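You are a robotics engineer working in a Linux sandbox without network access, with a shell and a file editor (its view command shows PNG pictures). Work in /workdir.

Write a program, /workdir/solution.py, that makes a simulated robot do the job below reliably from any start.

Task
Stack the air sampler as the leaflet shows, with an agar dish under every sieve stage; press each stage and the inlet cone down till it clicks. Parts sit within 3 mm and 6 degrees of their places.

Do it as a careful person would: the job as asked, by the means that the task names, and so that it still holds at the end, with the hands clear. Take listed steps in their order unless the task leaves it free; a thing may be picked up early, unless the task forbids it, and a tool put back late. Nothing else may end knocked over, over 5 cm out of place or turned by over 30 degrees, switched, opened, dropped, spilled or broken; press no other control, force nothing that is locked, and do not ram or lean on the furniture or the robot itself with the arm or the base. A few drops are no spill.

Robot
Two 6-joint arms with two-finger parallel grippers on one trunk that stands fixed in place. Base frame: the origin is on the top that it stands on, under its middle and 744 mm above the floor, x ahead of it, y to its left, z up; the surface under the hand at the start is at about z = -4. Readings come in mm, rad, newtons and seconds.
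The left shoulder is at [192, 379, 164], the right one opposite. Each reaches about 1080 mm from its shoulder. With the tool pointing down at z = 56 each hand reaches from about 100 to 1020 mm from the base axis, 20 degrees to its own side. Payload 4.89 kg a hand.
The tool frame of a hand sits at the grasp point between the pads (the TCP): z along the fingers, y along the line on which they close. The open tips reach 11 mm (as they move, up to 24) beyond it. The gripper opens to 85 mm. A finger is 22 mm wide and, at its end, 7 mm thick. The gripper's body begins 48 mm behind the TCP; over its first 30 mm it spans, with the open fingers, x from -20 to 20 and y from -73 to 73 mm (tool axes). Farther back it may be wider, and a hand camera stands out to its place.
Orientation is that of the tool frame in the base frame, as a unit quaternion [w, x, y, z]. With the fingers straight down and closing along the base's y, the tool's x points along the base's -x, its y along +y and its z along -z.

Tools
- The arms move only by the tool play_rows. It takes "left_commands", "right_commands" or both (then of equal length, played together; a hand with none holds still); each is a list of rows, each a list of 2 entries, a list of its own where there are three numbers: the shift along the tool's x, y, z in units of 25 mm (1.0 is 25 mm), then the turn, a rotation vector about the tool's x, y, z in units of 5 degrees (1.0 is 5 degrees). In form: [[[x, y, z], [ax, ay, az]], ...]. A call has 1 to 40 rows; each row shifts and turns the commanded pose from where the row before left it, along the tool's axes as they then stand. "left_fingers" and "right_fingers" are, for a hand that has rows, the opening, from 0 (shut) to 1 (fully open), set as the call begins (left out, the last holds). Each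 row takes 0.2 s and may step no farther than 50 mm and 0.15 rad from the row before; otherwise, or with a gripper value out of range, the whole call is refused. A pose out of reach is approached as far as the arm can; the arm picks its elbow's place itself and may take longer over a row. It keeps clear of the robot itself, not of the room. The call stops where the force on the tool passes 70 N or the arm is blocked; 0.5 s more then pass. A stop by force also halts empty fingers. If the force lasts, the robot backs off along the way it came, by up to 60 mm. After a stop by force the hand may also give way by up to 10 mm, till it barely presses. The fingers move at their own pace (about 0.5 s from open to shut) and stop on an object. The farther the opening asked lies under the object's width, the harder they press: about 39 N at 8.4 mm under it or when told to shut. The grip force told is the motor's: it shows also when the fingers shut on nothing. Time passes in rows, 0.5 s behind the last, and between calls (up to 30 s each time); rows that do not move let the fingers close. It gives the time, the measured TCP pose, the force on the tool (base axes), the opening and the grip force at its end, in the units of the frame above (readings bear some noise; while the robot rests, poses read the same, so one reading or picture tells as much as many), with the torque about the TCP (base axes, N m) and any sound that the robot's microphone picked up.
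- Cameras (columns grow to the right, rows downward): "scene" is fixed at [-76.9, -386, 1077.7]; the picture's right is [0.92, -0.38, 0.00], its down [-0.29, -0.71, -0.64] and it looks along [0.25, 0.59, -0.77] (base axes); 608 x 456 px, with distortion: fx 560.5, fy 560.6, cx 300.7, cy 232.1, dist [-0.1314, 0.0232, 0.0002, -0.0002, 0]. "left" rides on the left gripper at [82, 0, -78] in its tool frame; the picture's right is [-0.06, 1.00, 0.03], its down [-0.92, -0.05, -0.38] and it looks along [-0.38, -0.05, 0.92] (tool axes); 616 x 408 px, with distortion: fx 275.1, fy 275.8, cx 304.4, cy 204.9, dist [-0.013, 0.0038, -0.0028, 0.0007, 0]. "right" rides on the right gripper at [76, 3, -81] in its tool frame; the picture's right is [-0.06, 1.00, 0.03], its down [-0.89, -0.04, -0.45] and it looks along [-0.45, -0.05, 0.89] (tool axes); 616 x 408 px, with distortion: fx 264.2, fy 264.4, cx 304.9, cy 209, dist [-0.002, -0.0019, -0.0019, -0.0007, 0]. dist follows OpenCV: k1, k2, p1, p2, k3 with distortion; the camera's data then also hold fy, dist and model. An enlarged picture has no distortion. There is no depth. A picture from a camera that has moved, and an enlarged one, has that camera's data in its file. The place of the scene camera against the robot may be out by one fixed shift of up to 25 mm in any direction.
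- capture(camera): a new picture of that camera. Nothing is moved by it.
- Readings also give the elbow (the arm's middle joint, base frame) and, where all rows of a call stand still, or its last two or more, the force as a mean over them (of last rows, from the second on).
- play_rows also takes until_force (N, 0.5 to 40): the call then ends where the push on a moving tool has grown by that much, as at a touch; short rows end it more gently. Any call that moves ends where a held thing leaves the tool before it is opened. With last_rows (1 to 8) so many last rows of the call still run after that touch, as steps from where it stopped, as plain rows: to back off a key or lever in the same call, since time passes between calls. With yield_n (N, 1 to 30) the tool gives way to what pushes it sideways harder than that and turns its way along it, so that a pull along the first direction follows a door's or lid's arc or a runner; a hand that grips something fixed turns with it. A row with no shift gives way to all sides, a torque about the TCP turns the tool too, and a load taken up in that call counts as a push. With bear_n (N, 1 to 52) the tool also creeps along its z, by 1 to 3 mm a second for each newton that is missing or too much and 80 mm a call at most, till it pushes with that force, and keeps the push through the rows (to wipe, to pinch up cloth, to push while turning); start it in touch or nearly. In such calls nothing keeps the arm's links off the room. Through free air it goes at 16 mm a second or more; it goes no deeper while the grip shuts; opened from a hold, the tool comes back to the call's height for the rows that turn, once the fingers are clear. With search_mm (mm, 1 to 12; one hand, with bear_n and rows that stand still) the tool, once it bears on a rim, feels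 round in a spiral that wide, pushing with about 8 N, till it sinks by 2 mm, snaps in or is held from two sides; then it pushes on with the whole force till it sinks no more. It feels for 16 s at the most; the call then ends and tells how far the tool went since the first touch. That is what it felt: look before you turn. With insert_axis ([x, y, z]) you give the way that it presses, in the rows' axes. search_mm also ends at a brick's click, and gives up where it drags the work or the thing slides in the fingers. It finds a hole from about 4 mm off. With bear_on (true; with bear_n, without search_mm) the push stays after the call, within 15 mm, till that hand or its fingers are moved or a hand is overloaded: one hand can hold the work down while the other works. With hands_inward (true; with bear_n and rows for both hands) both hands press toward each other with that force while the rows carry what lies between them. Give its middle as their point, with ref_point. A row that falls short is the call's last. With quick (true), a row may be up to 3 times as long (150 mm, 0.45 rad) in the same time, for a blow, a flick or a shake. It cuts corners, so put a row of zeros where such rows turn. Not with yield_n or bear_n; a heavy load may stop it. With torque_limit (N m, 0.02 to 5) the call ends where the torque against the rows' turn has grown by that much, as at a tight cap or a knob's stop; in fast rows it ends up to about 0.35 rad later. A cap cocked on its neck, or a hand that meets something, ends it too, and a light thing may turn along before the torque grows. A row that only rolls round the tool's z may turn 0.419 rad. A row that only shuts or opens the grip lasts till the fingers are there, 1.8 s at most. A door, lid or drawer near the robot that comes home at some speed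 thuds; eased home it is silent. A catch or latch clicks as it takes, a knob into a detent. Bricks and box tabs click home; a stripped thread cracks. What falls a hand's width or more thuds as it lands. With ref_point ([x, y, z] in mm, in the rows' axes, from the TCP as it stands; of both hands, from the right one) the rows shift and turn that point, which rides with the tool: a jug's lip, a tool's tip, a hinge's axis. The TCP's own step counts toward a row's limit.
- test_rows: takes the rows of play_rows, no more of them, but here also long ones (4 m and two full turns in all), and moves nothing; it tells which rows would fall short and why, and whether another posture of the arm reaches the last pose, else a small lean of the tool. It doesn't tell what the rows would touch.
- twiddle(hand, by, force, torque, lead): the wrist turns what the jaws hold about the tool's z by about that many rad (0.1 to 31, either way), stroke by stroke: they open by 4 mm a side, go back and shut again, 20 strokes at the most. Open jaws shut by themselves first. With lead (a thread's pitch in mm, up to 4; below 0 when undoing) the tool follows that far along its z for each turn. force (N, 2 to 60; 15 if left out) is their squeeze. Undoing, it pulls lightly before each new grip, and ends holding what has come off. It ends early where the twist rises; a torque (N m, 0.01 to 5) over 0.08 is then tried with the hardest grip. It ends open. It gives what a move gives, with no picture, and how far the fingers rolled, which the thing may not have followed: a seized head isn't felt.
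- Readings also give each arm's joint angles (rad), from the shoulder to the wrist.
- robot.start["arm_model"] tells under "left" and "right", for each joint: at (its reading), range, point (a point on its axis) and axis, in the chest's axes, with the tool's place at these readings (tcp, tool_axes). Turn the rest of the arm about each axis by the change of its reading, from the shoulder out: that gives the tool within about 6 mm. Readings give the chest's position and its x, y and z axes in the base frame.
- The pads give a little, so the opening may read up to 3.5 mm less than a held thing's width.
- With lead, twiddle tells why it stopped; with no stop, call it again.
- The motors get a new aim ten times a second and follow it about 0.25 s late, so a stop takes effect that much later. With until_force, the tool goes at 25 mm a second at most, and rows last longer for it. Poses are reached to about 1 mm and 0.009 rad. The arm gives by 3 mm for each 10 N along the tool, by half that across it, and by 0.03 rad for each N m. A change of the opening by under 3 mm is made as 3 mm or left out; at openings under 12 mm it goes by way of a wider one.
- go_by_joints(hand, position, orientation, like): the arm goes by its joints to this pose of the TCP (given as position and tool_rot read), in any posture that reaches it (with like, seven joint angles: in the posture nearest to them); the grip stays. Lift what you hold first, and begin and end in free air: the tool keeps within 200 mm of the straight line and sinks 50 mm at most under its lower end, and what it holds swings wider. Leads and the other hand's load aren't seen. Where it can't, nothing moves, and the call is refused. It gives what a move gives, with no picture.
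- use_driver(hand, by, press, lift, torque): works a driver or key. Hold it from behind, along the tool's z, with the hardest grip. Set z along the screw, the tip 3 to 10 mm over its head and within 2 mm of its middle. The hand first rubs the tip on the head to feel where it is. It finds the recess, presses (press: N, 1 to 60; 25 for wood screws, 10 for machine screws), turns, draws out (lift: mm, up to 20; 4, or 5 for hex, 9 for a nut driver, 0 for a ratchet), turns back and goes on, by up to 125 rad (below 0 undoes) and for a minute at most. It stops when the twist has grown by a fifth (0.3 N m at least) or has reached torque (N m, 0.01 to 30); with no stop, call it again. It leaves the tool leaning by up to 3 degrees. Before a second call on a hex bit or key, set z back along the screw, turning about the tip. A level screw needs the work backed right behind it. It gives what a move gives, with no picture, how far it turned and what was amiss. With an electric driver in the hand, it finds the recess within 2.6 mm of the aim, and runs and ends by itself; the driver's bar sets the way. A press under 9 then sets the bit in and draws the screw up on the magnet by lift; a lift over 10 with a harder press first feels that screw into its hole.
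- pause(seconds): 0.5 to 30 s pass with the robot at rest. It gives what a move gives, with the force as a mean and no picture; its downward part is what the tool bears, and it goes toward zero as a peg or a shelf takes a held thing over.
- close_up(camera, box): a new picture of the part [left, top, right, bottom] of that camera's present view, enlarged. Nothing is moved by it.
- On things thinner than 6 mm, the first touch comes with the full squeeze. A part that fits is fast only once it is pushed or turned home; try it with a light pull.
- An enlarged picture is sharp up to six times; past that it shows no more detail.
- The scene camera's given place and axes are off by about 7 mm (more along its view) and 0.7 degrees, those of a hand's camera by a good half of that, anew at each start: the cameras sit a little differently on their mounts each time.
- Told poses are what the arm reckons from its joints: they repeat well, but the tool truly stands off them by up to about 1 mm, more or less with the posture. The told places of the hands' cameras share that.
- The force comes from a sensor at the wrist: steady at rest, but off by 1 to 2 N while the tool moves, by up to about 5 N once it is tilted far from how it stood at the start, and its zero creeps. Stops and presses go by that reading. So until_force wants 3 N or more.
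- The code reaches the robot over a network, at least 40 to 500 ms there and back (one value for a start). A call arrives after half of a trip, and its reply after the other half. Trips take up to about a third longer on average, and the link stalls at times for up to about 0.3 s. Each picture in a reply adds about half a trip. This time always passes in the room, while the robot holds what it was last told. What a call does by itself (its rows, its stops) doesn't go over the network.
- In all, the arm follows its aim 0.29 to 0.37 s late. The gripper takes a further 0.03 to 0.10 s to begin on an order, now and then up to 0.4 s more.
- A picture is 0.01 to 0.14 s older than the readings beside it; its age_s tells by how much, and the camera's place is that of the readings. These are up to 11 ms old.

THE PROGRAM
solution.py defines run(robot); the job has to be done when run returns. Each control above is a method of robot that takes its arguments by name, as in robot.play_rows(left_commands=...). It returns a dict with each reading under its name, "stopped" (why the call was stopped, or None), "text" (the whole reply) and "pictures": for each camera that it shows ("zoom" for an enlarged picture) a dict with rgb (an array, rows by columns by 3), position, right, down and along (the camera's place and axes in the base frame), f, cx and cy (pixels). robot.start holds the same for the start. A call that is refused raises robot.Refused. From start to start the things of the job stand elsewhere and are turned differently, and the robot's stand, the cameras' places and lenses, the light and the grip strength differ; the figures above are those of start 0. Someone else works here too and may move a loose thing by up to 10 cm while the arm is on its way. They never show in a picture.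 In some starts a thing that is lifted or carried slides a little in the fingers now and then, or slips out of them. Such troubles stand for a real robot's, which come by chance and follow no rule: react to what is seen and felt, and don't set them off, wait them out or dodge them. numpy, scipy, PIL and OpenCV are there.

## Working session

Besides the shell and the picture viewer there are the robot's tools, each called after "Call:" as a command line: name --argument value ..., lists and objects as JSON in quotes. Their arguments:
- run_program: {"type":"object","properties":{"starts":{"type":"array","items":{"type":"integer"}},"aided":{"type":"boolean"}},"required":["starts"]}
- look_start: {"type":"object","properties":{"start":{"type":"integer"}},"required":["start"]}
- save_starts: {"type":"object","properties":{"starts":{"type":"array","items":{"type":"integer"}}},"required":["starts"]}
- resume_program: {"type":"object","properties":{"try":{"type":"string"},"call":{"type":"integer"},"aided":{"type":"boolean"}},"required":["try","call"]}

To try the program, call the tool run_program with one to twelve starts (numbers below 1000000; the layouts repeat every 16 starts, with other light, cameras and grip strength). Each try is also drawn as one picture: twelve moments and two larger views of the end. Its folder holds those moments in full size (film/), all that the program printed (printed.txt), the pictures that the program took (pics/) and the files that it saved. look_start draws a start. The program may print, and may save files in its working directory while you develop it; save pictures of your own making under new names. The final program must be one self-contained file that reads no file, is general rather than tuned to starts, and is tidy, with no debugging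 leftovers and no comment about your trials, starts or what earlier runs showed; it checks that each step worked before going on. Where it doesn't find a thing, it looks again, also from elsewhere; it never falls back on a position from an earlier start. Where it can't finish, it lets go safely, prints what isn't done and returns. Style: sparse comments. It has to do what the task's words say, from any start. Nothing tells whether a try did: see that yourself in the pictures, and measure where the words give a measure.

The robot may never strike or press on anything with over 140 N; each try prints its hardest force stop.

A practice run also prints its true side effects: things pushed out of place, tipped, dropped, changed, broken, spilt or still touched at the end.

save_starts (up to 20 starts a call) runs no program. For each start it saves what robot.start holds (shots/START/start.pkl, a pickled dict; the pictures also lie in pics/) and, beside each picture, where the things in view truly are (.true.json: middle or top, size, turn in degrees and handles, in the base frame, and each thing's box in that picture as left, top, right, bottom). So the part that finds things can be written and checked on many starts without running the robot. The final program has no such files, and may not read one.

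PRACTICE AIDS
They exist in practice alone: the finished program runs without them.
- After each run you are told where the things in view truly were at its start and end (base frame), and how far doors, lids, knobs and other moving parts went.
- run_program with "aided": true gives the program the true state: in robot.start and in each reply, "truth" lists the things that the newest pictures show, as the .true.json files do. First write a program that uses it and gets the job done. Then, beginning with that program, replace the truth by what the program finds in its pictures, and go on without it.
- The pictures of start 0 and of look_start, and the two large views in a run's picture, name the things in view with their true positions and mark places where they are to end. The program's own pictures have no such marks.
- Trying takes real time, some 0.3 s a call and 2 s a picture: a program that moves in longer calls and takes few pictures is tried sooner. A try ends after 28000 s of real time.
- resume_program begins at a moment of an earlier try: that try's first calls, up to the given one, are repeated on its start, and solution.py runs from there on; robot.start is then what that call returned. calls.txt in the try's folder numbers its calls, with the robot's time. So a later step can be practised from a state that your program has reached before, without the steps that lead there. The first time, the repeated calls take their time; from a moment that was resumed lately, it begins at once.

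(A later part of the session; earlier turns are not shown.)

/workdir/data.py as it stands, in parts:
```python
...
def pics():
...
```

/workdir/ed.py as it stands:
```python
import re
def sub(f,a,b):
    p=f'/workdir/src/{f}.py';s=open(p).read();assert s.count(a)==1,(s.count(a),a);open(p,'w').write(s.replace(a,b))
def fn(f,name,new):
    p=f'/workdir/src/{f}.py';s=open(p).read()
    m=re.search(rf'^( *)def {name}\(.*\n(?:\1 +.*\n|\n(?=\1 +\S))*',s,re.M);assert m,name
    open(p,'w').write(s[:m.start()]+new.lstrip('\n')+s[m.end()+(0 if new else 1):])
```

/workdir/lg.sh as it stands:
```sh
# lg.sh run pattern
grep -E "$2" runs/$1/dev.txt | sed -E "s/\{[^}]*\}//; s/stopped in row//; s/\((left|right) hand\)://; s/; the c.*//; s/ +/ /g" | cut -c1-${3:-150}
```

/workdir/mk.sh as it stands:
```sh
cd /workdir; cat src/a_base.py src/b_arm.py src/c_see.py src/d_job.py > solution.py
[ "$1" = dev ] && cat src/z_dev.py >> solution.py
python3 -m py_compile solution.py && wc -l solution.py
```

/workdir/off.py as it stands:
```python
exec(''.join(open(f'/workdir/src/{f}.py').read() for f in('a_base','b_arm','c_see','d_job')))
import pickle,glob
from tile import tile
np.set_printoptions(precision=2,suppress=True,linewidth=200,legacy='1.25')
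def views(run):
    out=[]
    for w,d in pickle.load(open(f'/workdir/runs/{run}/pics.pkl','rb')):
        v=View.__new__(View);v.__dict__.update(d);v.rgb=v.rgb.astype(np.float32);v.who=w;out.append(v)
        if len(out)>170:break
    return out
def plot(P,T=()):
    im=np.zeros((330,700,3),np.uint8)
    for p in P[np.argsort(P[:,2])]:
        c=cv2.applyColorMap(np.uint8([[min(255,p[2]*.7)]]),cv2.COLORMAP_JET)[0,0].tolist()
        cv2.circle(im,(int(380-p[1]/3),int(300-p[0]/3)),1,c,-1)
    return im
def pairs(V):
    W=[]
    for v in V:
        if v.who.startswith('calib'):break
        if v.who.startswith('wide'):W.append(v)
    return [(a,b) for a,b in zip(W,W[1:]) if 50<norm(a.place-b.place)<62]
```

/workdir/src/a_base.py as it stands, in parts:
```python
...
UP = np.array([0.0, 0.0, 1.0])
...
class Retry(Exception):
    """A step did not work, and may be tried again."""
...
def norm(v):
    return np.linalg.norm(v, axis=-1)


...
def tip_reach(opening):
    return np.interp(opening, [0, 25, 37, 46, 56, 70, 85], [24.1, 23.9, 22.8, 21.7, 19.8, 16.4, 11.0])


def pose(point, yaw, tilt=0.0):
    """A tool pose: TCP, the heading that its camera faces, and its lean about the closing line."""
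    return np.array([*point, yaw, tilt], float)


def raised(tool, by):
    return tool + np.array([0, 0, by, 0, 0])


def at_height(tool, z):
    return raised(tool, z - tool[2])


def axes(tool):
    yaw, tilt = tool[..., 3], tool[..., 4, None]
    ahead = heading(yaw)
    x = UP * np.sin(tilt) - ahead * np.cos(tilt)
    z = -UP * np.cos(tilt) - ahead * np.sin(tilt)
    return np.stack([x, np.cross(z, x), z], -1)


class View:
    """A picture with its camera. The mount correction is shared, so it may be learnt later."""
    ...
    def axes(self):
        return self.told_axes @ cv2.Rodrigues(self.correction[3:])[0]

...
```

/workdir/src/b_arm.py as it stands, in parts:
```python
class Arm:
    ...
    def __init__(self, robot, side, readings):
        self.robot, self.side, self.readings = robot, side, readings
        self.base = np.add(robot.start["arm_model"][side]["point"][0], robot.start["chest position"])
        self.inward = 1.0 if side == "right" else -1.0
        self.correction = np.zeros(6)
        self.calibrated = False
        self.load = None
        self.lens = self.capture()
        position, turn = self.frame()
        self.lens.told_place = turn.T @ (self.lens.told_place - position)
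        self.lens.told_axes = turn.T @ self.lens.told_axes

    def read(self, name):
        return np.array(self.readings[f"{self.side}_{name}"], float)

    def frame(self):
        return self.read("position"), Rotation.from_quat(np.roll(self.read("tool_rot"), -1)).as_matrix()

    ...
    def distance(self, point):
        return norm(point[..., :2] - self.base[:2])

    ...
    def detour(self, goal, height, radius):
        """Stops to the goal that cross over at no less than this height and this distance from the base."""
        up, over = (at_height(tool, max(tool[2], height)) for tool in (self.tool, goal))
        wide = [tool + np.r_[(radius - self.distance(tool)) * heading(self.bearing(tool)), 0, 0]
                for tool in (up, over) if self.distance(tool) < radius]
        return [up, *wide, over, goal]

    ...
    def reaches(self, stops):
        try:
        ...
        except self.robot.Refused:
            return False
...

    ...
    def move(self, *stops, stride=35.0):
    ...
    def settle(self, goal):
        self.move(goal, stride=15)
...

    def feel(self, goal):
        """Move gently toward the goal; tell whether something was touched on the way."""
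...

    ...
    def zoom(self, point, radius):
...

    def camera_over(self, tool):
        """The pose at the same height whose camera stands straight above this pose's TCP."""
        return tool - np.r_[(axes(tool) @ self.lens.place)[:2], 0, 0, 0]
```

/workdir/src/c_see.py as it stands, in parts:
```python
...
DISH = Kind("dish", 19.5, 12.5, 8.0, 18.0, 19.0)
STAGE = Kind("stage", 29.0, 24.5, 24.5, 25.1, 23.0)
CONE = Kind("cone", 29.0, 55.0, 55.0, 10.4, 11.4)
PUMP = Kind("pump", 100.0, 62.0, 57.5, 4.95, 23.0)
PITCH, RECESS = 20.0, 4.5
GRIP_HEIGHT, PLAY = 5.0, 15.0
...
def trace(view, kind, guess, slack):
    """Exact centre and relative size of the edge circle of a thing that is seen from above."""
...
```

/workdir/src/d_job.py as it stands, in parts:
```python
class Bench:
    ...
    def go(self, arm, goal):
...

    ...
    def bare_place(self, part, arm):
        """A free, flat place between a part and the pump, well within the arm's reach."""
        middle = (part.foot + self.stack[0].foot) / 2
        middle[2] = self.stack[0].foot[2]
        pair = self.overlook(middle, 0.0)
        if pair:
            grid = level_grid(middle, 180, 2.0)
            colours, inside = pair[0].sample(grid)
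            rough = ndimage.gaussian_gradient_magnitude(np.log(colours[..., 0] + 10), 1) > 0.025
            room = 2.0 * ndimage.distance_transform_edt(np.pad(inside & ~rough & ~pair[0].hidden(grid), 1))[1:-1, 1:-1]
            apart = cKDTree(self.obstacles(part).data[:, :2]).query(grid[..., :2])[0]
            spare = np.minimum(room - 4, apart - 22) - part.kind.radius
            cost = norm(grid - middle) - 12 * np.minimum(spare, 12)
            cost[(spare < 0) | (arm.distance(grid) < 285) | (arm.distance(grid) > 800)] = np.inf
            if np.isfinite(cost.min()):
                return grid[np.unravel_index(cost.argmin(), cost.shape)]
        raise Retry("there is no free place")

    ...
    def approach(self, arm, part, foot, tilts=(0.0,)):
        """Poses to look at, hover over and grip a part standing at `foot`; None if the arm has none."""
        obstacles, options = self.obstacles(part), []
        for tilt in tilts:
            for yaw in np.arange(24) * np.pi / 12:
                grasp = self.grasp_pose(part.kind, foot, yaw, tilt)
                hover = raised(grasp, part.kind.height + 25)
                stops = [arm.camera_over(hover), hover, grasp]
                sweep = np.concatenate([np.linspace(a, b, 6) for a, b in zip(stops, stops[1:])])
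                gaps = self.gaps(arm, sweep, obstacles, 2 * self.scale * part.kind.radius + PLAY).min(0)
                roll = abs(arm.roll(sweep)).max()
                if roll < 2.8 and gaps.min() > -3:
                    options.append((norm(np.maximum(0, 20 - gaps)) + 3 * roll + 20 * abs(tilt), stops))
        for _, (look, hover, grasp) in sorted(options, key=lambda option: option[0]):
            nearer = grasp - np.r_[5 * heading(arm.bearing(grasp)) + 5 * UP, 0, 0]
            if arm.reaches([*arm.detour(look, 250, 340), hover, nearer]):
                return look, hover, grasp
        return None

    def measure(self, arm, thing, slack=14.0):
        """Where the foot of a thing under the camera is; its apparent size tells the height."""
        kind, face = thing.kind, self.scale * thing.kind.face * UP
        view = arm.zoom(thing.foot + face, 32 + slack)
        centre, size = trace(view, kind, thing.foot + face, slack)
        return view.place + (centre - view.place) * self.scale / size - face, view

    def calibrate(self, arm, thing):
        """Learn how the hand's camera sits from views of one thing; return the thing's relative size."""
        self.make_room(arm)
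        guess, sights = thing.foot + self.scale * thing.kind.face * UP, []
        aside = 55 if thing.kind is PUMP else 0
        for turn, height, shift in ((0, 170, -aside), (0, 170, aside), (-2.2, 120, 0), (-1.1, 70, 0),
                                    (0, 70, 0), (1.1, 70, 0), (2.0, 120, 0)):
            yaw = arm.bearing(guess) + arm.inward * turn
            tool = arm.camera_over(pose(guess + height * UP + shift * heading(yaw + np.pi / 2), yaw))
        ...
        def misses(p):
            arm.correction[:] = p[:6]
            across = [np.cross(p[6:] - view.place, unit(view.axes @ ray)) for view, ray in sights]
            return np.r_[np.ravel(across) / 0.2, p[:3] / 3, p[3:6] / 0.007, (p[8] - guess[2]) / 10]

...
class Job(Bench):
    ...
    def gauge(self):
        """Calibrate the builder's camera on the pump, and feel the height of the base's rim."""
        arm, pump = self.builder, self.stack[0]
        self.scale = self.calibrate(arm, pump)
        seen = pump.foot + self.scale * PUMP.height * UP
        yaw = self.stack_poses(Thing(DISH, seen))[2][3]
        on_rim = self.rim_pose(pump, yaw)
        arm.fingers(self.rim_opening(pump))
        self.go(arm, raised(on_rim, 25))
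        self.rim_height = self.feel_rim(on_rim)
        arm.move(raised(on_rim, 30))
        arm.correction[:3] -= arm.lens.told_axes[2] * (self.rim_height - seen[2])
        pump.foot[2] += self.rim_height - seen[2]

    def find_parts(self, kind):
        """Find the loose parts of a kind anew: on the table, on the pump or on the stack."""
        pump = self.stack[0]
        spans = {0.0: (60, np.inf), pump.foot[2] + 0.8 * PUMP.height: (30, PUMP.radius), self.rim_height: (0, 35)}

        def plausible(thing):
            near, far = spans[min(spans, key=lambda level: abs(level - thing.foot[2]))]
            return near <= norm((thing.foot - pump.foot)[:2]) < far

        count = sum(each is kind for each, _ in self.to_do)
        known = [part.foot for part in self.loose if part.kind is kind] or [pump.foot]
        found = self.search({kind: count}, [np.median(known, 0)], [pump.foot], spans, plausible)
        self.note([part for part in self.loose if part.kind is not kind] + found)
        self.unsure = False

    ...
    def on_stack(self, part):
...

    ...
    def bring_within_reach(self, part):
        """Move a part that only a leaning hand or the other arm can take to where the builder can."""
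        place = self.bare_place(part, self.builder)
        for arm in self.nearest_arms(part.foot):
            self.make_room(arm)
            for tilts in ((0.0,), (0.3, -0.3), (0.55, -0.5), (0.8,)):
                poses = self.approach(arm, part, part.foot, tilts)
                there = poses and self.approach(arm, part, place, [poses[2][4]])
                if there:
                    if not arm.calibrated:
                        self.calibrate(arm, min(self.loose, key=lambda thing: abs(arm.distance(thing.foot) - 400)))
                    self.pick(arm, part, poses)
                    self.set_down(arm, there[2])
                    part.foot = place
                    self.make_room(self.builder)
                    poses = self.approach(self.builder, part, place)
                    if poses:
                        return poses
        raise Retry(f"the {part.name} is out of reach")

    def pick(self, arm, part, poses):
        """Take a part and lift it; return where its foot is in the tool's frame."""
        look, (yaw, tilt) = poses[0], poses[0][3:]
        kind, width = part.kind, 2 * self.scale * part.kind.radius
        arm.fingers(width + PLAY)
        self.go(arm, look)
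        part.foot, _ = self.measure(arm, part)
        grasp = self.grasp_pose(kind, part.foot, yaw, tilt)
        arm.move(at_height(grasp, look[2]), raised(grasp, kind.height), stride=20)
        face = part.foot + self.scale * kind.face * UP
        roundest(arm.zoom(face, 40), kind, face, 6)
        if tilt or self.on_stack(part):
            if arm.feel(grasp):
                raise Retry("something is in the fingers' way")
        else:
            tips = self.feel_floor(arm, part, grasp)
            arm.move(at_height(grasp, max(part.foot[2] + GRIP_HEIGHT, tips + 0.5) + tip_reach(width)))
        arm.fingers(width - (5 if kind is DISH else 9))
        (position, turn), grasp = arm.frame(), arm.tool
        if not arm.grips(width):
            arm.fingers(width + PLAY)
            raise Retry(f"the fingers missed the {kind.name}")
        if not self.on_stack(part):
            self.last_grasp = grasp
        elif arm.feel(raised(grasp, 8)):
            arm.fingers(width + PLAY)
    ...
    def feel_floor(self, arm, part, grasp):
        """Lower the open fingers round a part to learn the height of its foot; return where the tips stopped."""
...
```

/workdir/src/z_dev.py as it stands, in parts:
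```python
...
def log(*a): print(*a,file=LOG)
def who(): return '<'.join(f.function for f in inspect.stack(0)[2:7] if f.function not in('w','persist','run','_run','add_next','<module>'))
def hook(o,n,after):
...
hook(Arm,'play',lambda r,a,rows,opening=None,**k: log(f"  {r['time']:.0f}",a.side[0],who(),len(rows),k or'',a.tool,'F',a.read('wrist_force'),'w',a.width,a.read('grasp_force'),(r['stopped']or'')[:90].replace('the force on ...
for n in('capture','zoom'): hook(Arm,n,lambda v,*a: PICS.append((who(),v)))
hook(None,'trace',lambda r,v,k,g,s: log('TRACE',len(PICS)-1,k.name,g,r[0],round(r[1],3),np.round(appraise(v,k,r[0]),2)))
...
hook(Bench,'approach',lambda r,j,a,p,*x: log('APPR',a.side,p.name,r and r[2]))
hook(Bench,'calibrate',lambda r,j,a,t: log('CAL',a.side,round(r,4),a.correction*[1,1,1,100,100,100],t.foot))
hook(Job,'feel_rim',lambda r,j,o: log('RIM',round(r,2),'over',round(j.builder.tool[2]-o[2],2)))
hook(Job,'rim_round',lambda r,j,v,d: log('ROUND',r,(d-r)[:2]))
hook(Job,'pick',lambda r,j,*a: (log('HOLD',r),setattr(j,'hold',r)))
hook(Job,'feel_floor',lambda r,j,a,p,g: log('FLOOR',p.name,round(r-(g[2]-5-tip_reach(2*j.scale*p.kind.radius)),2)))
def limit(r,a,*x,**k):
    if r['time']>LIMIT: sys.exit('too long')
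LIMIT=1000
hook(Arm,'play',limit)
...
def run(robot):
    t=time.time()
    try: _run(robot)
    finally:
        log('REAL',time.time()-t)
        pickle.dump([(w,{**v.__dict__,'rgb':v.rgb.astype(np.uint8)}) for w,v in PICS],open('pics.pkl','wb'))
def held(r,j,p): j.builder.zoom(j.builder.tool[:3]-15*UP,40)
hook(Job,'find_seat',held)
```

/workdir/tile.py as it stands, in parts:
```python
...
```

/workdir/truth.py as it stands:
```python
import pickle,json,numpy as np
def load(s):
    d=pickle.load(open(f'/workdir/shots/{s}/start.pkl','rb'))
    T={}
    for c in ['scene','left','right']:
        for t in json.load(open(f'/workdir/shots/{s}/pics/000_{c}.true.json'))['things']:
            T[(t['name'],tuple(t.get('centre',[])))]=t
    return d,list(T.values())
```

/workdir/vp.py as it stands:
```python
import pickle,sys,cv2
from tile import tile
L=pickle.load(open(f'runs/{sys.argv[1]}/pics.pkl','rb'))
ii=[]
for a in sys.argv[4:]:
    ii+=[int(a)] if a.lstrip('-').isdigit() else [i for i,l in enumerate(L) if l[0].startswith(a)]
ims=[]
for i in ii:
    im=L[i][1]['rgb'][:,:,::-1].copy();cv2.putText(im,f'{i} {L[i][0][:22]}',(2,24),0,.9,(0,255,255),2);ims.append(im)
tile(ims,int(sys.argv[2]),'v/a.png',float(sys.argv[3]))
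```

```bash
cd /workdir && for s in 2 7 12 15; do echo == $s; sh lg.sh 015_start$s "CAL|FLOOR" | head -8;  sh lg.sh 015_start$s "TRACE.*pump"| head -7; sh lg.sh 015_start$s "RIM" | head -1; python3 - <<E
from truth import load
for t in load($s)[1]:
    if any(k in t['name'] for k in('pump','cone','purple')): print(t['name'],t.get('centre'),t.get('size'))
E
done; python3 vp.py 015_start12 4 0.4 calib; sh lg.sh 015_start12 "TRACE.*cone"
```

```text
== 2
CAL left 0.9345 [-0. 1.67 0.25 0.36 0.44 0.17] [396.56 334.08 -0.85]
FLOOR dish 0.56
FLOOR purple 0.44
FLOOR dish 0.35
FLOOR blue 10.32
FLOOR dish 0.33
FLOOR green 0.43
FLOOR dish 0.14
TRACE 12 pump [395.62 331.88 57.5 ] [395.36 331.89 57.5 ] 0.913 [1. 0.]
TRACE 13 pump [395.62 331.88 57.5 ] [395.87 334.13 57.5 ] 0.916 [1. 0.]
TRACE 14 pump [395.62 331.88 57.5 ] [397.89 333.58 57.5 ] 0.911 [1. 0.]
TRACE 15 pump [395.62 331.88 57.5 ] [396.33 332.75 57.5 ] 0.905 [1. 0.]
TRACE 16 pump [395.62 331.88 57.5 ] [395.36 333.73 57.5 ] 0.904 [1. 0.]
TRACE 17 pump [395.62 331.88 57.5 ] [395.51 334.74 57.5 ] 0.906 [1. 0.]
TRACE 18 pump [395.62 331.88 57.5 ] [396.3 335.23 57.5 ] 0.909 [1. 0.]
RIM 56.34 over -0.79
purple sieve stage [308.0, 658.0, 14.0] [54.0, 54.0, 23.0]
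inlet cone [439.0, 62.0, 28.0] [54.0, 54.0, 51.0]
== 7
CAL left 0.9448 [-2.02 0.66 -0.68 0.62 -0.94 -0.39] [410.26 415.08 -5.22]
FLOOR dish -0.16
FLOOR purple -0.32
FLOOR dish 0.11
FLOOR blue -0.6
FLOOR blue 0.22
FLOOR dish 0.48
FLOOR green 0.11
TRACE 12 pump [410.67 419.92 57.5 ] [411.32 417.95 57.5 ] 0.911 [1. 0.]
TRACE 13 pump [410.67 419.92 57.5 ] [411.41 421.96 57.5 ] 0.909 [1. 0.]
TRACE 14 pump [410.67 419.92 57.5 ] [406.53 413.47 57.5 ] 0.903 [1. 0.]
TRACE 15 pump [410.67 419.92 57.5 ] [407.48 417.35 57.5 ] 0.892 [1. 0.]
TRACE 16 pump [410.67 419.92 57.5 ] [410.79 418.83 57.5 ] 0.893 [1. 0.]
TRACE 17 pump [410.67 419.92 57.5 ] [413.61 416.46 57.5 ] 0.892 [1. 0.]
TRACE 18 pump [410.67 419.92 57.5 ] [413.53 412.93 57.5 ] 0.903 [1. 0.]
RIM 52.97 over -0.4
purple sieve stage [380.0, 645.0, 9.0] [55.0, 55.0, 23.0]
inlet cone [461.0, 97.0, 24.0] [55.0, 55.0, 52.0]
air sampler pump [411.0, 415.0, 23.0] [142.0, 123.0, 59.0]
== 12
CAL right 0.9346 [ 1.24 -3.48 -4.02 0.49 0.18 -0.91] [ 511.16 -496.41 -14.81]
FLOOR dish 1.69
FLOOR purple 2.21
FLOOR dish 1.29
FLOOR blue 1.76
FLOOR dish 1.58
FLOOR green 2.19
FLOOR dish 1.17
TRACE 12 pump [ 506.76 -495.85 57.5 ] [ 516.43 -501.53 57.5 ] 0.864 [1. 0.]
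TRACE 13 pump [ 506.76 -495.85 57.5 ] [ 516.93 -493. 57.5 ] 0.862 [1. 0.]
TRACE 14 pump [ 506.76 -495.85 57.5 ] [ 506.53 -500.25 57.5 ] 0.845 [1. 0.]
TRACE 15 pump [ 506.76 -495.85 57.5 ] [ 511.7 -501.34 57.5 ] 0.823 [1. 0.]
TRACE 16 pump [ 506.76 -495.85 57.5 ] [ 515.99 -497.52 57.5 ] 0.823 [1. 0.]
TRACE 17 pump [ 506.76 -495.85 57.5 ] [ 513.83 -492.32 57.5 ] 0.823 [1. 0.]
TRACE 18 pump [ 506.76 -495.85 57.5 ] [ 509.55 -491.21 57.5 ] 0.845 [1. 0.]
RIM 50.24 over 7.08
purple sieve stage [857.0, -624.0, 8.0] [54.0, 54.0, 23.0]
inlet cone [245.0, -348.0, 22.0] [54.0, 54.0, 51.0]
== 15
CAL right 0.9924 [ 0.03 -3.97 -2.18 -0.51 -0.82 -0.17] [ 351.62 -128.07 -4.77]
FLOOR dish 1.11
CAL left 0.967 [ 1.04 -0.92 -0.38 0.36 -0.34 -0.23] [314.29 133.74 1.66]
FLOOR purple 2.65
FLOOR dish 2.8
FLOOR blue 1.81
FLOOR blue 1.99
FLOOR blue 2.11
TRACE 12 pump [ 354.09 -126.28 57.5 ] [ 353.09 -125.23 57.5 ] 0.976 [1. 0.]
TRACE 13 pump [ 354.09 -126.28 57.5 ] [ 351.62 -123.48 57.5 ] 0.97 [1. 0.]
TRACE 14 pump [ 354.09 -126.28 57.5 ] [ 353.62 -130.65 57.5 ] 0.968 [1. 0.]
TRACE 15 pump [ 354.09 -126.28 57.5 ] [ 355.92 -127.93 57.5 ] 0.96 [1. 0.]
TRACE 16 pump [ 354.09 -126.28 57.5 ] [ 353.65 -124.85 57.5 ] 0.956 [1. 0.]
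TRACE 17 pump [ 354.09 -126.28 57.5 ] [ 349.51 -125.36 57.5 ] 0.953 [1. 0.]
TRACE 18 pump [ 354.09 -126.28 57.5 ] [ 347.52 -128.27 57.5 ] 0.962 [1. 0.]
RIM 59.02 over 2.24
purple sieve stage [219.0, 271.0, 14.0] [57.0, 57.0, 24.0]
inlet cone [442.0, -437.0, 29.0] [57.0, 57.0, 54.0]
air sampler pump [352.0, -129.0, 29.0] [148.0, 128.0, 62.0]
TRACE 120 cone [ 251.68 -341.3 51.4 ] [ 245.9 -347.33 51.4 ] 0.819 [1. 0.]
TRACE 126 cone [ 245.65 -348.48 51.4 ] [ 245.25 -347.94 51.4 ] 0.819 [1. 0.]
TRACE 132 cone [ 245.5 -348.63 51.4 ] [ 245.08 -348.08 51.4 ] 0.82 [1. 0.]
TRACE 138 cone [ 245.56 -348.47 51.4 ] [ 245.28 -348.19 51.4 ] 0.82 [1. 0.]
TRACE 144 cone [ 245.51 -348.06 51.4 ] [ 245.05 -347.91 51.4 ] 0.82 [1. 0.]
TRACE 150 cone [ 245.73 -348.57 51.4 ] [ 245.15 -348.03 51.4 ] 0.82 [1. 0.]
TRACE 156 cone [ 245.55 -348.78 51.4 ] [ 245.29 -348.11 51.4 ] 0.82 [1. 0.]
TRACE 162 cone [ 245.86 -348.47 51.4 ] [ 245.09 -347.98 51.4 ] 0.82 [1. 0.]
TRACE 168 cone [ 245.81 -348.16 51.4 ] [ 245.1 -348.08 51.4 ] 0.819 [1. 0.]
TRACE 174 cone [ 245.63 -348.5 51.4 ] [ 245.34 -347.97 51.4 ] 0.819 [1. 0.]
```

View /workdir/v/a.png

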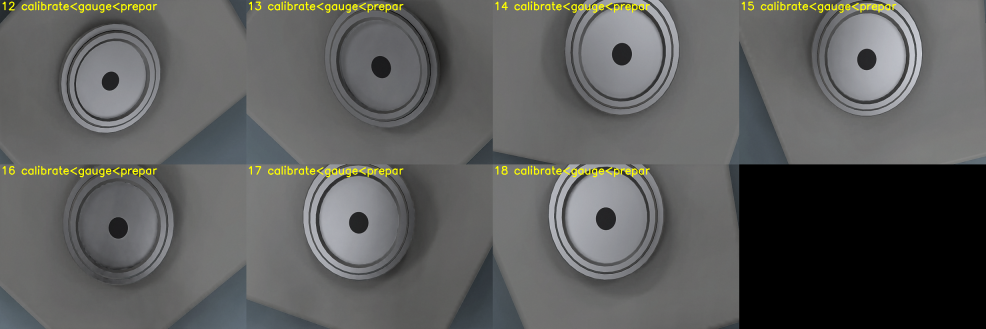

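```bash
cd /workdir && ls runs/015_start12/pics | wc -l; ls runs/015_start12/pics | head -8; du -sh runs/015_start12/* ; df -h . | tail -1; python3 vp.py 015_start12 3 0.55 120 121 126; sh lg.sh 015_start15 "." 170 | grep -n -B14 -m1 "stack is out" | tail -20; sh lg.sh 015_start15 "APPR" | tail -22 | head -12
```

```text
358
000_left.json
000_left.png
000_right.json
000_right.png
000_scene.json
000_scene.png
001_left.json
001_left.png
32K	runs/015_start12/calls.txt
68K	runs/015_start12/dev.txt
2.3M	runs/015_start12/film
1.2M	runs/015_start12/film.png
49M	runs/015_start12/pics
128M	runs/015_start12/pics.pkl
4.0K	runs/015_start12/printed.txt
48K	runs/015_start12/solution.py
/dev/vda        252G  3.2G   79G   4% /
184-ROUND [ 351.95 -128.23 78.92] [-0.54 0.54]
185-APPR right blue [193.04 177. 24.42 0. 0. ]
186- 274 r fingers<pick 2 [432.1 -87.3 143.8 0.53 -0. ] F [-0.4 0.3 -0.1] w 72.8 0.0 
187- 277 r move<go<pick 10 [283.3 173.5 74. -0. 0. ] F [-0.1 -0.5 -0.5] w 72.8 0.1 
188-TRACE 45 stage [193.04 177. 24.31] [192.51 177.19 24.31] 0.983 [ 1. 222.35]
189-MEAS blue [192.5 177.18 -1.3 ]
190- 280 r move<pick 8 [192.6 177.2 48. -0. -0. ] F [ 0.1 0. -0.4] w 72.8 0.0 
191- 285 r feel<feel_floor 20 [192.7 177.7 15.9 0.01 0. ] F [-0.5 -0.2 0.7] w 72.8 0.5 19 touch; the 
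192-FLOOR blue 1.81
193- 286 r move<pick 1 [192.4 176.5 25.3 -0. -0. ] F [-0.2 0.4 0.2] w 72.8 0.0 
194- 287 r fingers<pick 2 [192.3 176.5 25.5 -0. -0. ] F [ 0.3 -0.3 0.1] w 57.2 32.3 
195- 288 r move<pick 3 [192.4 176.6 60.3 -0. -0. ] F [-0.1 0.3 -2. ] w 57.2 32.4 
196-HOLD [-0.2 0. 24.99]
197-APPR right blue None
198:!! find_seat the stack is out of reach
APPR right dish [ 351.78 -128.44 106.51 0.52 0. ]
APPR right dish [ 351.9 -128.33 106.51 0.52 0. ]
APPR right blue [193.04 177. 24.42 0. 0. ]
APPR right blue None
APPR right blue [191.79 176.81 24.42 6.02 0. ]
APPR right blue None
APPR right blue [192.04 176.98 24.42 0. 0. ]
APPR right blue None
APPR right blue [191.44 177.19 24.42 6.02 0. ]
APPR right blue None
APPR right blue [191.25 177.3 24.42 0. 0. ]
APPR right blue None
```

View /workdir/v/a.png

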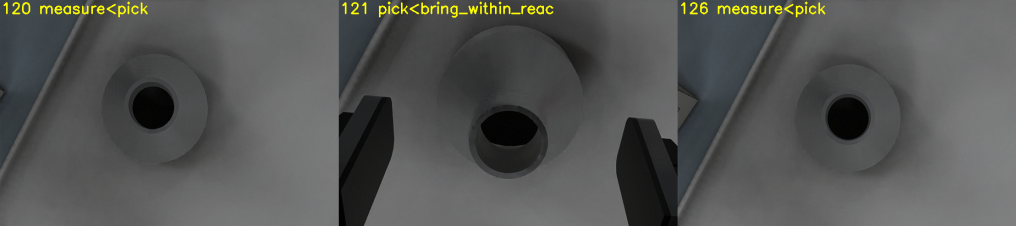

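```bash
cd /workdir && python3 - <<'E'
from ed import *
sub('b_arm','''        self.lens.told_axes = turn.T @ self.lens.told_axes
''','''        self.lens.told_axes = turn.T @ self.lens.told_axes
        # The lean that puts the view straight down midway between the picture's edge and a held part.
        camera, edge = self.lens.told_place, self.lens.told_axes @ [0, -self.lens.middle[1] / self.lens.focal[1], 1]
        self.peek = (np.arctan2(-edge[0], edge[2]) + np.arctan2(camera[0] - STAGE.radius, 24 - camera[2])) / 2
''')
fn('b_arm','camera_over','''
    def camera_over(self, tool):
        """A pose at the same height whose camera stands straight above this pose's TCP, and sees it."""
        tool = pose(tool[:3], tool[3], max(tool[4], self.peek))
        return tool - np.r_[(axes(tool) @ self.lens.place)[:2], 0, 0, 0]
''')
sub('d_job','''            if arm.reaches([*arm.detour(look, 250, 340), hover, nearer]):''',
'''            if any(arm.reaches([*way, hover, nearer]) for way in ([look], arm.detour(look, 250, 340))):''')
fn('d_job','measure','''
    def measure(self, arm, thing, slack=14.0):
        """Where the foot of a thing under the camera is; the size of a dish or stage tells the height."""
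        kind, face = thing.kind, self.scale * thing.kind.face * UP
        view = arm.zoom(thing.foot + face, 32 + slack)
        centre, size = trace(view, kind, thing.foot + face, slack)
        if kind in (DISH, STAGE):
            centre = view.place + (centre - view.place) * self.scale / size
        return centre - face, view
''')
sub('d_job','''    def calibrate(self, arm, thing):''','''    def calibrate(self, arm, thing, height_doubt):''')
sub('d_job','''            return np.r_[np.ravel(across) / 0.2, p[:3] / 3, p[3:6] / 0.007, (p[8] - guess[2]) / 10]''',
'''            sizes = np.array([norm(p[6:] - view.place) / norm(ray) for view, ray in sights])
            return np.r_[np.ravel(across) / 0.2, (sizes - sizes.mean()) / 0.004,
                         p[:3] / [2.5, 2.5, 6], p[3:6] / 0.007, (p[8] - guess[2]) / height_doubt]''')
sub('d_job','''self.calibrate(arm, pump)''','''self.calibrate(arm, pump, 8.0)''')
sub('d_job','''                        self.calibrate(arm, min(self.loose, key=lambda thing: abs(arm.distance(thing.foot) - 400)))''',
'''                        marks = [thing for thing in (*self.loose, self.stack[-1]) if thing.kind is not CONE]
                        self.calibrate(arm, replace(min(marks, key=lambda mark: abs(arm.distance(mark.foot) - 400))), 1.5)''')
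sub('d_job','''        self.go(arm, raised(on_rim, 25))
        self.rim_height = self.feel_rim(on_rim)
        arm.move(raised(on_rim, 30))
''','''        self.go(arm, raised(on_rim, 35))
        self.rim_height = self.feel_rim(on_rim, 22)
        arm.move(raised(on_rim, 35))
''')
sub('d_job','''        pump.foot[2] += self.rim_height - seen[2]
''','''        pump.foot[2] += self.rim_height - seen[2]
        for part in self.loose:
            part.foot[2] = pump.foot[2] + TRAY
''')
sub('c_see','PITCH, RECESS = 20.0, 4.5','PITCH, RECESS, TRAY = 20.0, 4.5, 3.0')
sub('d_job','spans = {0.0: (60, np.inf), pump.foot[2] + 0.8 * PUMP.height: (30, PUMP.radius), self.rim_height: (0, 35)}',
 '''spans = {pump.foot[2] + TRAY: (60, np.inf), pump.foot[2] + 0.8 * PUMP.height: (30, PUMP.radius),
                 self.rim_height: (0, 35)}''')
fn('d_job','feel_rim','''
    def feel_rim(self, on_rim, doubt=9.0):
        arm = self.builder
        arm.settle(raised(on_rim, doubt))
        if not arm.feel(raised(on_rim, -doubt)):
            raise Retry("the rim is not felt")
        return arm.tool[2] - tip_reach(arm.width)
''')
sub('d_job','look, (yaw, tilt) = poses[0], poses[0][3:]','look, (yaw, tilt) = poses[0], poses[2][3:]')
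sub('d_job','''        if tilt or self.on_stack(part):
            if arm.feel(grasp):
                raise Retry("something is in the fingers' way")
        else:
            tips = self.feel_floor(arm, part, grasp)
            arm.move(at_height(grasp, max(part.foot[2] + GRIP_HEIGHT, tips + 0.5) + tip_reach(width)))
''','''        self.straddle(arm, part, grasp)
''')
fn('d_job','feel_floor','''
    def straddle(self, arm, part, grasp):
        """Lower the open fingers round a part; where they touch what it stands on, learn the height of its foot."""
        touched = arm.feel(grasp if self.on_stack(part) else raised(grasp, -15))
        position, turn = arm.frame()
        tips = position + [(x, y * (arm.width / 2 + 3), tip_reach(arm.width)) for x in (-9, 9) for y in (-1, 1)] @ turn.T
        above = tips[:, 2].min() - part.foot[2]
        if touched and above > 0.55 * min(part.kind.height, STAGE.height):
            self.scenery = np.r_[self.scenery, tips]
            raise Retry("something is in the fingers' way")
        if touched and above < 3.5:
            part.foot[2] += above
            grasp = raised(grasp, above)
        growth = tip_reach(2 * self.scale * part.kind.radius) - tip_reach(arm.width)
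        arm.move(at_height(grasp, max(grasp[2], position[2] + touched * (growth + 0.5))))
''')
sub('d_job','''            cost = norm(grid - middle) - 12 * np.minimum(spare, 12)
''','''            cost = norm(grid - middle) - 12 * np.minimum(spare, 12)
            cost -= 2 * sum(np.minimum(each.distance(grid), 300) for each in self.arms)
''')
s=open('src/z_dev.py').read()
s=s.replace("hook(Bench,'calibrate',lambda r,j,a,t:","hook(Bench,'calibrate',lambda r,j,a,t,d:")
s=s.replace("hook(Job,'feel_rim',lambda r,j,o:","hook(Job,'feel_rim',lambda r,j,o,d=0:")
s=s.replace("""hook(Job,'feel_floor',lambda r,j,a,p,g: log('FLOOR',p.name,round(r-(g[2]-5-tip_reach(2*j.scale*p.kind.radius)),2)))""",
"""hook(Job,'straddle',lambda r,j,a,p,g: log('FLOOR',p.name,round(p.foot[2],2),round(a.tool[2]-g[2],2)))""")
s=s.replace("PICS.append((who(),v)))","keep(who(),v))")
s=s.replace("def who()","""PF=open('pics.pkl','wb')
def keep(w,v):
    PICS.append(0);pickle.dump((w,{**v.__dict__,'rgb':cv2.imencode('.png',v.rgb.astype(np.uint8),[cv2.IMWRITE_PNG_COMPRESSION,1])[1]}),PF);PF.flush()
def who()""")
s=s.replace("""        pickle.dump([(w,{**v.__dict__,'rgb':v.rgb.astype(np.uint8)}) for w,v in PICS],open('pics.pkl','wb'))\n""","")
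s=s.replace("LIMIT=1000","LIMIT=1300")
open('src/z_dev.py','w').write(s)
open('lp.py','w').write('''import pickle,cv2
def lp(run):
    f=open(f'/workdir/runs/{run}/pics.pkl','rb');L=[]
    try:
        while 1:L.append(pickle.load(f))
    except EOFError:pass
    return L[0] if isinstance(L[0],list) else L
def rgb(d): return d['rgb'] if d['rgb'].ndim==3 else cv2.imdecode(d['rgb'],1)
''')
s=open('vp.py').read().replace("L=pickle.load(open(f'runs/{sys.argv[1]}/pics.pkl','rb'))","from lp import *\nL=lp(sys.argv[1])").replace("L[i][1]['rgb']","rgb(L[i][1])");open('vp.py','w').write(s)
s=open('off.py').read()
a=s.index('def views');b=s.index('def plot')
s=s[:a]+'''from lp import *
class views:
    def __init__(s,run): s.L=lp(run)
    def __len__(s): return len(s.L)
    def __getitem__(s,i):
        w,d=s.L[i];v=View.__new__(View);v.__dict__.update(d);v.rgb=rgb(d).astype(np.float32);v.who=w;return v
'''+s[b:]
open('off.py','w').write(s)
E
sh mk.sh dev; cat src/z_dev.py | head -12
```

```text
1019 solution.py

import pickle,sys,time,inspect
np.set_printoptions(precision=2,suppress=True,linewidth=200,legacy='1.25')
LOG=open('dev.txt','w',buffering=1); PICS=[]
def log(*a): print(*a,file=LOG)
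PF=open('pics.pkl','wb')
def keep(w,v):
    PICS.append(0);pickle.dump((w,{**v.__dict__,'rgb':cv2.imencode('.png',v.rgb.astype(np.uint8),[cv2.IMWRITE_PNG_COMPRESSION,1])[1]}),PF);PF.flush()
def who(): return '<'.join(f.function for f in inspect.stack(0)[2:7] if f.function not in('w','persist','run','_run','add_next','<module>'))
def hook(o,n,after):
    f=getattr(o,n) if o else globals()[n]
    def w(*a,**k):
```

Call:
run_program --starts '[12,15,0,6,9,14]'

```text
start 12: the program ran to its end; ended at 716 s after 819 calls; force stops 0; side effects: none; picture: runs/016_start12/film.png
truly, at the start (base frame, mm): small agar dish middle [427.0, -216.0, 2.0], turned 118.0 degrees; small agar dish middle [346.0, -157.0, 2.0], turned -105.0 degrees; small agar dish middle [361.0, -252.0, 2.0], turned -170.0 degrees; small agar dish middle [292.0, -212.0, 2.0], turned -131.0 degrees; small agar dish middle [298.0, -328.0, 2.0], turned -101.0 degrees; small agar dish middle [245.0, -272.0, 2.0], turned 17.0 degrees; purple sieve stage middle [857.0, -624.0, 8.0], turned 130.0 degrees; blue sieve stage middle [695.0, -651.0, 8.0], turned -133.0 degrees; green sieve stage middle [787.0, -713.0, 8.0], turned 95.0 degrees; yellow sieve stage middle [651.0, -731.0, 8.0], turned 43.0 degrees; orange sieve stage middle [727.0, -799.0, 8.0], turned 73.0 degrees; red sieve stage middle [778.0, -566.0, 8.0], turned -149.0 degrees; inlet cone middle [245.0, -348.0, 22.0], turned 113.0 degrees; sampler leaflet middle [286.0, -630.0, 115.0], turned 132.0 degrees; agar tray middle [312.0, -256.0, 0.0], turned 139.0 degrees
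truly, at the end (base frame, mm): small agar dish middle [512.0, -497.0, 52.0], turned -151.0 degrees; purple sieve stage middle [511.0, -497.0, 58.0], turned 160.0 degrees; blue sieve stage middle [511.0, -497.0, 76.0], turned -104.0 degrees; green sieve stage middle [511.0, -497.0, 95.0], turned 95.0 degrees; yellow sieve stage middle [511.0, -497.0, 113.0], turned 58.0 degrees; orange sieve stage middle [511.0, -497.0, 132.0], turned 88.0 degrees; red sieve stage middle [511.0, -497.0, 150.0], turned -164.0 degrees; inlet cone middle [511.0, -497.0, 183.0], turned 97.0 degrees; air sampler pump middle [511.0, -497.0, 22.0], turned 128.0 degrees; sampler leaflet middle [281.0, -636.0, 115.0], turned 133.0 degrees
Trouble: stopped in row 11 (right hand): the held thing left the tool; the commanded pose is now the measured one.
The sampler is stacked.

start 15: the program ran to its end; ended at 887 s after 1175 calls; force stops 1, the hardest at 70 N; side effects: none; picture: runs/016_start15/film.png
truly, at the start (base frame, mm): small agar dish middle [204.0, -421.0, 8.0], turned 171.0 degrees; small agar dish middle [199.0, -517.0, 8.0], turned 37.0 degrees; small agar dish middle [269.0, -403.0, 8.0], turned 81.0 degrees; small agar dish middle [320.0, -508.0, 8.0], turned -27.0 degrees; small agar dish middle [380.0, -392.0, 8.0], turned -5.0 degrees; small agar dish middle [404.0, -495.0, 8.0], turned 14.0 degrees; purple sieve stage middle [219.0, 271.0, 14.0], turned 84.0 degrees; blue sieve stage middle [193.0, 178.0, 14.0], turned -48.0 degrees; green sieve stage middle [321.0, 217.0, 14.0], turned -166.0 degrees; yellow sieve stage middle [420.0, 175.0, 14.0], turned -110.0 degrees; orange sieve stage middle [315.0, 134.0, 14.0], turned -157.0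 degrees; red sieve stage middle [439.0, 109.0, 14.0], turned 58.0 degrees; inlet cone middle [442.0, -437.0, 29.0], turned 8.0 degrees; sampler leaflet middle [625.0, -87.0, 129.0], turned -83.0 degrees; air sampler pump middle [352.0, -129.0, 29.0], turned -92.0 degrees; sieve tray middle [320.0, 193.0, 4.0], turned -104.0 degrees
truly, at the end (base frame, mm): small agar dish middle [352.0, -128.0, 160.0], turned -130.0 degrees; purple sieve stage middle [352.0, -128.0, 67.0], turned 98.0 degrees; blue sieve stage middle [352.0, -128.0, 87.0], turned -78.0 degrees; green sieve stage middle [352.0, -128.0, 106.0], turned 164.0 degrees; yellow sieve stage middle [352.0, -128.0, 126.0], turned -171.0 degrees; orange sieve stage middle [352.0, -128.0, 146.0], turned -161.0 degrees; red sieve stage middle [352.0, -128.0, 166.0], turned 94.0 degrees; inlet cone middle [352.0, -128.0, 201.0], turned 53.0 degrees; air sampler pump middle [352.0, -128.0, 29.0], turned -92.0 degrees; sampler leaflet middle [625.0, -87.0, 129.0], turned -83.0 degrees
Trouble: something is in the fingers' way.
Trouble: stopped in row 5 (right hand): the held thing left the tool; the commanded pose is now the measured one.
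The sampler is stacked.

start 0: the program ran to its end; ended at 663 s after 531 calls; force stops 0; side effects: none; picture: runs/016_start0/film.png
truly, at the start (base frame, mm): small agar dish middle [231.0, 171.0, 6.0], turned -31.0 degrees; small agar dish middle [234.0, 66.0, 6.0], turned -69.0 degrees; small agar dish middle [305.0, 161.0, 6.0], turned 96.0 degrees; small agar dish middle [285.0, 86.0, 6.0], turned -93.0 degrees; small agar dish middle [361.0, 152.0, 6.0], turned -155.0 degrees; small agar dish middle [352.0, 82.0, 6.0], turned -168.0 degrees; purple sieve stage middle [189.0, 688.0, 12.0], turned 115.0 degrees; blue sieve stage middle [391.0, 681.0, 12.0], turned -75.0 degrees; green sieve stage middle [294.0, 787.0, 12.0], turned 34.0 degrees; yellow sieve stage middle [299.0, 654.0, 12.0], turned 142.0 degrees; orange sieve stage middle [502.0, 780.0, 7.0], turned -148.0 degrees; red sieve stage middle [195.0, 756.0, 12.0], turned -115.0 degrees; inlet cone middle [439.0, 110.0, 26.0], turned -164.0 degrees; teal t-shirt middle [475.0, 1067.0, 45.0], its own corners (two of the hem, then the upper outer ends) [[320.0, 1013.0, 43.0], [315.0, 1105.0, 44.0], [414.0, 1164.0, 45.0], [425.0, 963.0, 44.0]], the middle of its top edge [291.0, 1057.0, 37.0], 28% lying open; folded teal t-shirt middle [461.0, 1062.0, 25.0], turned 94.0 degrees; sieve tray middle [287.0, 731.0, 3.0], turned -85.0 degrees
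truly, at the end (base frame, mm): purple sieve stage middle [325.0, 450.0, 63.0], turned 60.0 degrees; blue sieve stage middle [325.0, 450.0, 82.0], turned -105.0 degrees; green sieve stage middle [325.0, 450.0, 101.0], turned -11.0 degrees; yellow sieve stage middle [325.0, 450.0, 121.0], turned 96.0 degrees; orange sieve stage middle [325.0, 450.0, 140.0], turned -178.0 degrees; red sieve stage middle [325.0, 450.0, 159.0], turned -176.0 degrees; inlet cone middle [325.0, 450.0, 193.0], turned -103.0 degrees; air sampler pump middle [325.0, 450.0, 26.0], turned -112.0 degrees; sampler leaflet middle [588.0, 483.0, 123.0], turned -86.0 degrees
Trouble: no purple is to be seen.
Trouble: stopped in row 3 (left hand): the held thing left the tool; the commanded pose is now the measured one.
The sampler is stacked.

start 6: the program ran to its end; ended at 651 s after 543 calls; force stops 0; side effects: none; picture: runs/016_start6/film.png
truly, at the start (base frame, mm): small agar dish middle [129.0, 73.0, 8.0], turned -119.0 degrees; small agar dish middle [213.0, 188.0, 8.0], turned -167.0 degrees; small agar dish middle [235.0, 54.0, 8.0], turned -85.0 degrees; small agar dish middle [309.0, 186.0, 8.0], turned -104.0 degrees; small agar dish middle [299.0, 86.0, 8.0], turned -9.0 degrees; purple sieve stage middle [243.0, 770.0, 13.0], turned -40.0 degrees; blue sieve stage middle [321.0, 746.0, 13.0], turned 150.0 degrees; green sieve stage middle [253.0, 650.0, 13.0], turned -75.0 degrees; yellow sieve stage middle [364.0, 683.0, 13.0], turned -124.0 degrees; orange sieve stage middle [152.0, 747.0, 13.0], turned -37.0 degrees; red sieve stage middle [149.0, 623.0, 13.0], turned -13.0 degrees; inlet cone middle [352.0, 114.0, 27.0], turned 28.0 degrees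; sieve tray middle [241.0, 717.0, 5.0], turned -70.0 degrees; teal t-shirt middle [430.0, 1039.0, 47.0], its own corners (two of the hem, then the upper outer ends) [[276.0, 985.0, 45.0], [270.0, 1076.0, 46.0], [369.0, 1136.0, 47.0], [381.0, 935.0, 46.0]], the middle of its top edge [247.0, 1028.0, 38.0], 28% lying open; folded teal t-shirt middle [416.0, 1034.0, 27.0], turned 95.0 degrees; folded teal t-shirt middle [410.0, 1039.0, 7.0], turned 92.0 degrees
truly, at the end (base frame, mm): small agar dish middle [131.0, 187.0, 8.0], turned -28.0 degrees; small agar dish middle [213.0, 188.0, 8.0], turned -167.0 degrees; small agar dish middle [306.0, 408.0, 113.0], turned -75.0 degrees; purple sieve stage middle [307.0, 408.0, 63.0], turned -130.0 degrees; blue sieve stage middle [307.0, 408.0, 81.0], turned 90.0 degrees; green sieve stage middle [307.0, 408.0, 100.0], turned -120.0 degrees; yellow sieve stage middle [364.0, 683.0, 13.0], turned -124.0 degrees; red sieve stage middle [149.0, 623.0, 13.0], turned -13.0 degrees; inlet cone middle [352.0, 114.0, 27.0], turned 28.0 degrees; air sampler pump middle [307.0, 408.0, 26.0], turned -67.0 degrees; sampler leaflet middle [572.0, 340.0, 120.0], turned -90.0 degrees
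Trouble: the dish is not home.
Trouble: the dish is not home.
Trouble: the dish is not where it was.
Trouble: the dish is not where it was.
Trouble: the dish is not where it was.
Trouble: the dish is not where it was.
Trouble: the dish is not where it was.
Trouble: the dish is not where it was.
Trouble: the dish is not where it was.
Trouble: the dish slipped from the fingers.
Stopped, as a step keeps failing. Not stacked: dish, yellow, dish, orange, dish, red, cone.

start 9: the program ran to its end; ended at 971 s after 1176 calls; force stops 0; side effects: none; picture: runs/016_start9/film.png
truly, at the start (base frame, mm): small agar dish middle [201.0, -307.0, 1.0], turned -26.0 degrees; small agar dish middle [258.0, -291.0, 1.0], turned -80.0 degrees; small agar dish middle [279.0, -427.0, 1.0], turned 138.0 degrees; small agar dish middle [357.0, -292.0, 1.0], turned 65.0 degrees; small agar dish middle [359.0, -414.0, 1.0], turned -176.0 degrees; purple sieve stage middle [331.0, 297.0, 7.0], turned -112.0 degrees; blue sieve stage middle [315.0, 200.0, 7.0], turned 44.0 degrees; green sieve stage middle [397.0, 199.0, 7.0], turned 85.0 degrees; yellow sieve stage middle [203.0, 196.0, 7.0], turned -151.0 degrees; orange sieve stage middle [215.0, 326.0, 7.0], turned 53.0 degrees; red sieve stage middle [438.0, 280.0, 7.0], turned 126.0 degrees; inlet cone middle [420.0, -365.0, 22.0], turned 113.0 degrees; sampler leaflet middle [611.0, -17.0, 122.0], turned -91.0 degrees; bench fermenter middle [511.0, -660.0, 72.0], turned 83.0 degrees; yellow plug middle [581.0, -514.0, -2.0], turned -177.0 degrees; red plug middle [616.0, -512.0, -2.0], turned -177.0 degrees
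truly, at the end (base frame, mm): small agar dish middle [355.0, -19.0, 134.0], turned 5.0 degrees; small agar dish middle [355.0, -18.0, 154.0], turned 58.0 degrees; purple sieve stage middle [354.0, -19.0, 61.0], turned -128.0 degrees; blue sieve stage middle [354.0, -19.0, 80.0], turned 44.0 degrees; green sieve stage middle [354.0, -19.0, 100.0], turned 85.0 degrees; yellow sieve stage middle [354.0, -19.0, 120.0], turned -150.0 degrees; orange sieve stage middle [354.0, -19.0, 140.0], turned 37.0 degrees; red sieve stage middle [354.0, -19.0, 160.0], turned 125.0 degrees; inlet cone middle [354.0, -19.0, 195.0], turned 172.0 degrees; air sampler pump middle [354.0, -19.0, 22.0], turned -91.0 degrees; sampler leaflet middle [611.0, -17.0, 122.0], turned -91.0 degrees; teal t-shirt middle [493.0, 608.0, 41.0], its own corners (two of the hem, then the upper outer ends) [[338.0, 555.0, 38.0], [333.0, 647.0, 40.0], [433.0, 705.0, 40.0], [443.0, 505.0, 40.0]], the middle of its top edge [309.0, 599.0, 32.0], 28% lying open; folded teal t-shirt middle [479.0, 603.0, 20.0], turned 94.0 degrees
Trouble: the dish is not home.
Trouble: the dish is not home.
Trouble: the dish is not home.
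The sampler is stacked.

start 14: the program ran to its end; ended at 686 s after 414 calls; force stops 0; side effects: none; picture: runs/016_start14/film.png
truly, at the start (base frame, mm): small agar dish middle [203.0, -190.0, 6.0], turned -135.0 degrees; small agar dish middle [196.0, -285.0, 6.0], turned -26.0 degrees; small agar dish middle [268.0, -183.0, 6.0], turned -25.0 degrees; small agar dish middle [294.0, -274.0, 6.0], turned -48.0 degrees; small agar dish middle [383.0, -192.0, 6.0], turned -88.0 degrees; small agar dish middle [383.0, -307.0, 6.0], turned -51.0 degrees; purple sieve stage middle [240.0, 317.0, 11.0], turned 128.0 degrees; blue sieve stage middle [392.0, 321.0, 11.0], turned 137.0 degrees; green sieve stage middle [297.0, 410.0, 11.0], turned 146.0 degrees; yellow sieve stage middle [220.0, 384.0, 11.0], turned -141.0 degrees; orange sieve stage middle [313.0, 344.0, 11.0], turned -97.0 degrees; red sieve stage middle [407.0, 410.0, 11.0], turned 14.0 degrees; inlet cone middle [428.0, -240.0, 25.0], turned -157.0 degrees; sampler leaflet middle [622.0, 137.0, 120.0], turned -89.0 degrees; air sampler pump middle [377.0, 88.0, 25.0], turned -76.0 degrees; yellow plug middle [608.0, -410.0, 3.0], turned -176.0 degrees
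truly, at the end (base frame, mm): small agar dish middle [377.0, 87.0, 56.0], turned -135.0 degrees; small agar dish middle [196.0, -285.0, 6.0], turned -26.0 degrees; small agar dish middle [320.0, -131.0, 12.0], turned 8.0 degrees; small agar dish middle [247.0, -254.0, 6.0], turned -50.0 degrees; small agar dish middle [383.0, -192.0, 6.0], turned -88.0 degrees; small agar dish middle [383.0, -307.0, 6.0], turned -51.0 degrees; purple sieve stage middle [377.0, 88.0, 62.0], turned -142.0 degrees; blue sieve stage middle [392.0, 321.0, 11.0], turned 137.0 degrees; green sieve stage middle [297.0, 410.0, 11.0], turned 146.0 degrees; yellow sieve stage middle [220.0, 384.0, 11.0], turned -141.0 degrees; orange sieve stage middle [313.0, 344.0, 11.0], turned -97.0 degrees; red sieve stage middle [407.0, 410.0, 11.0], turned 14.0 degrees; inlet cone middle [428.0, -240.0, 25.0], turned -157.0 degrees; agar tray middle [318.0, -239.0, 2.0], turned -83.0 degrees; air sampler pump middle [377.0, 88.0, 25.0], turned -76.0 degrees
Trouble: stopped in row 5 (left hand): the held thing left the tool; the commanded pose is now the measured one.
Trouble: the dish is not where it was.
Trouble: the dish is not where it was.
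Trouble: the dish is not where it was.
Trouble: the dish is not where it was.
Trouble: the dish is not where it was.
Trouble: the dish is not where it was.
Trouble: the dish is not where it was.
Trouble: the dish is not where it was.
Trouble: the dish is not where it was.
Stopped, as a step keeps failing. Not stacked: dish, blue, dish, green, dish, yellow, dish, orange, dish, red, cone.
```

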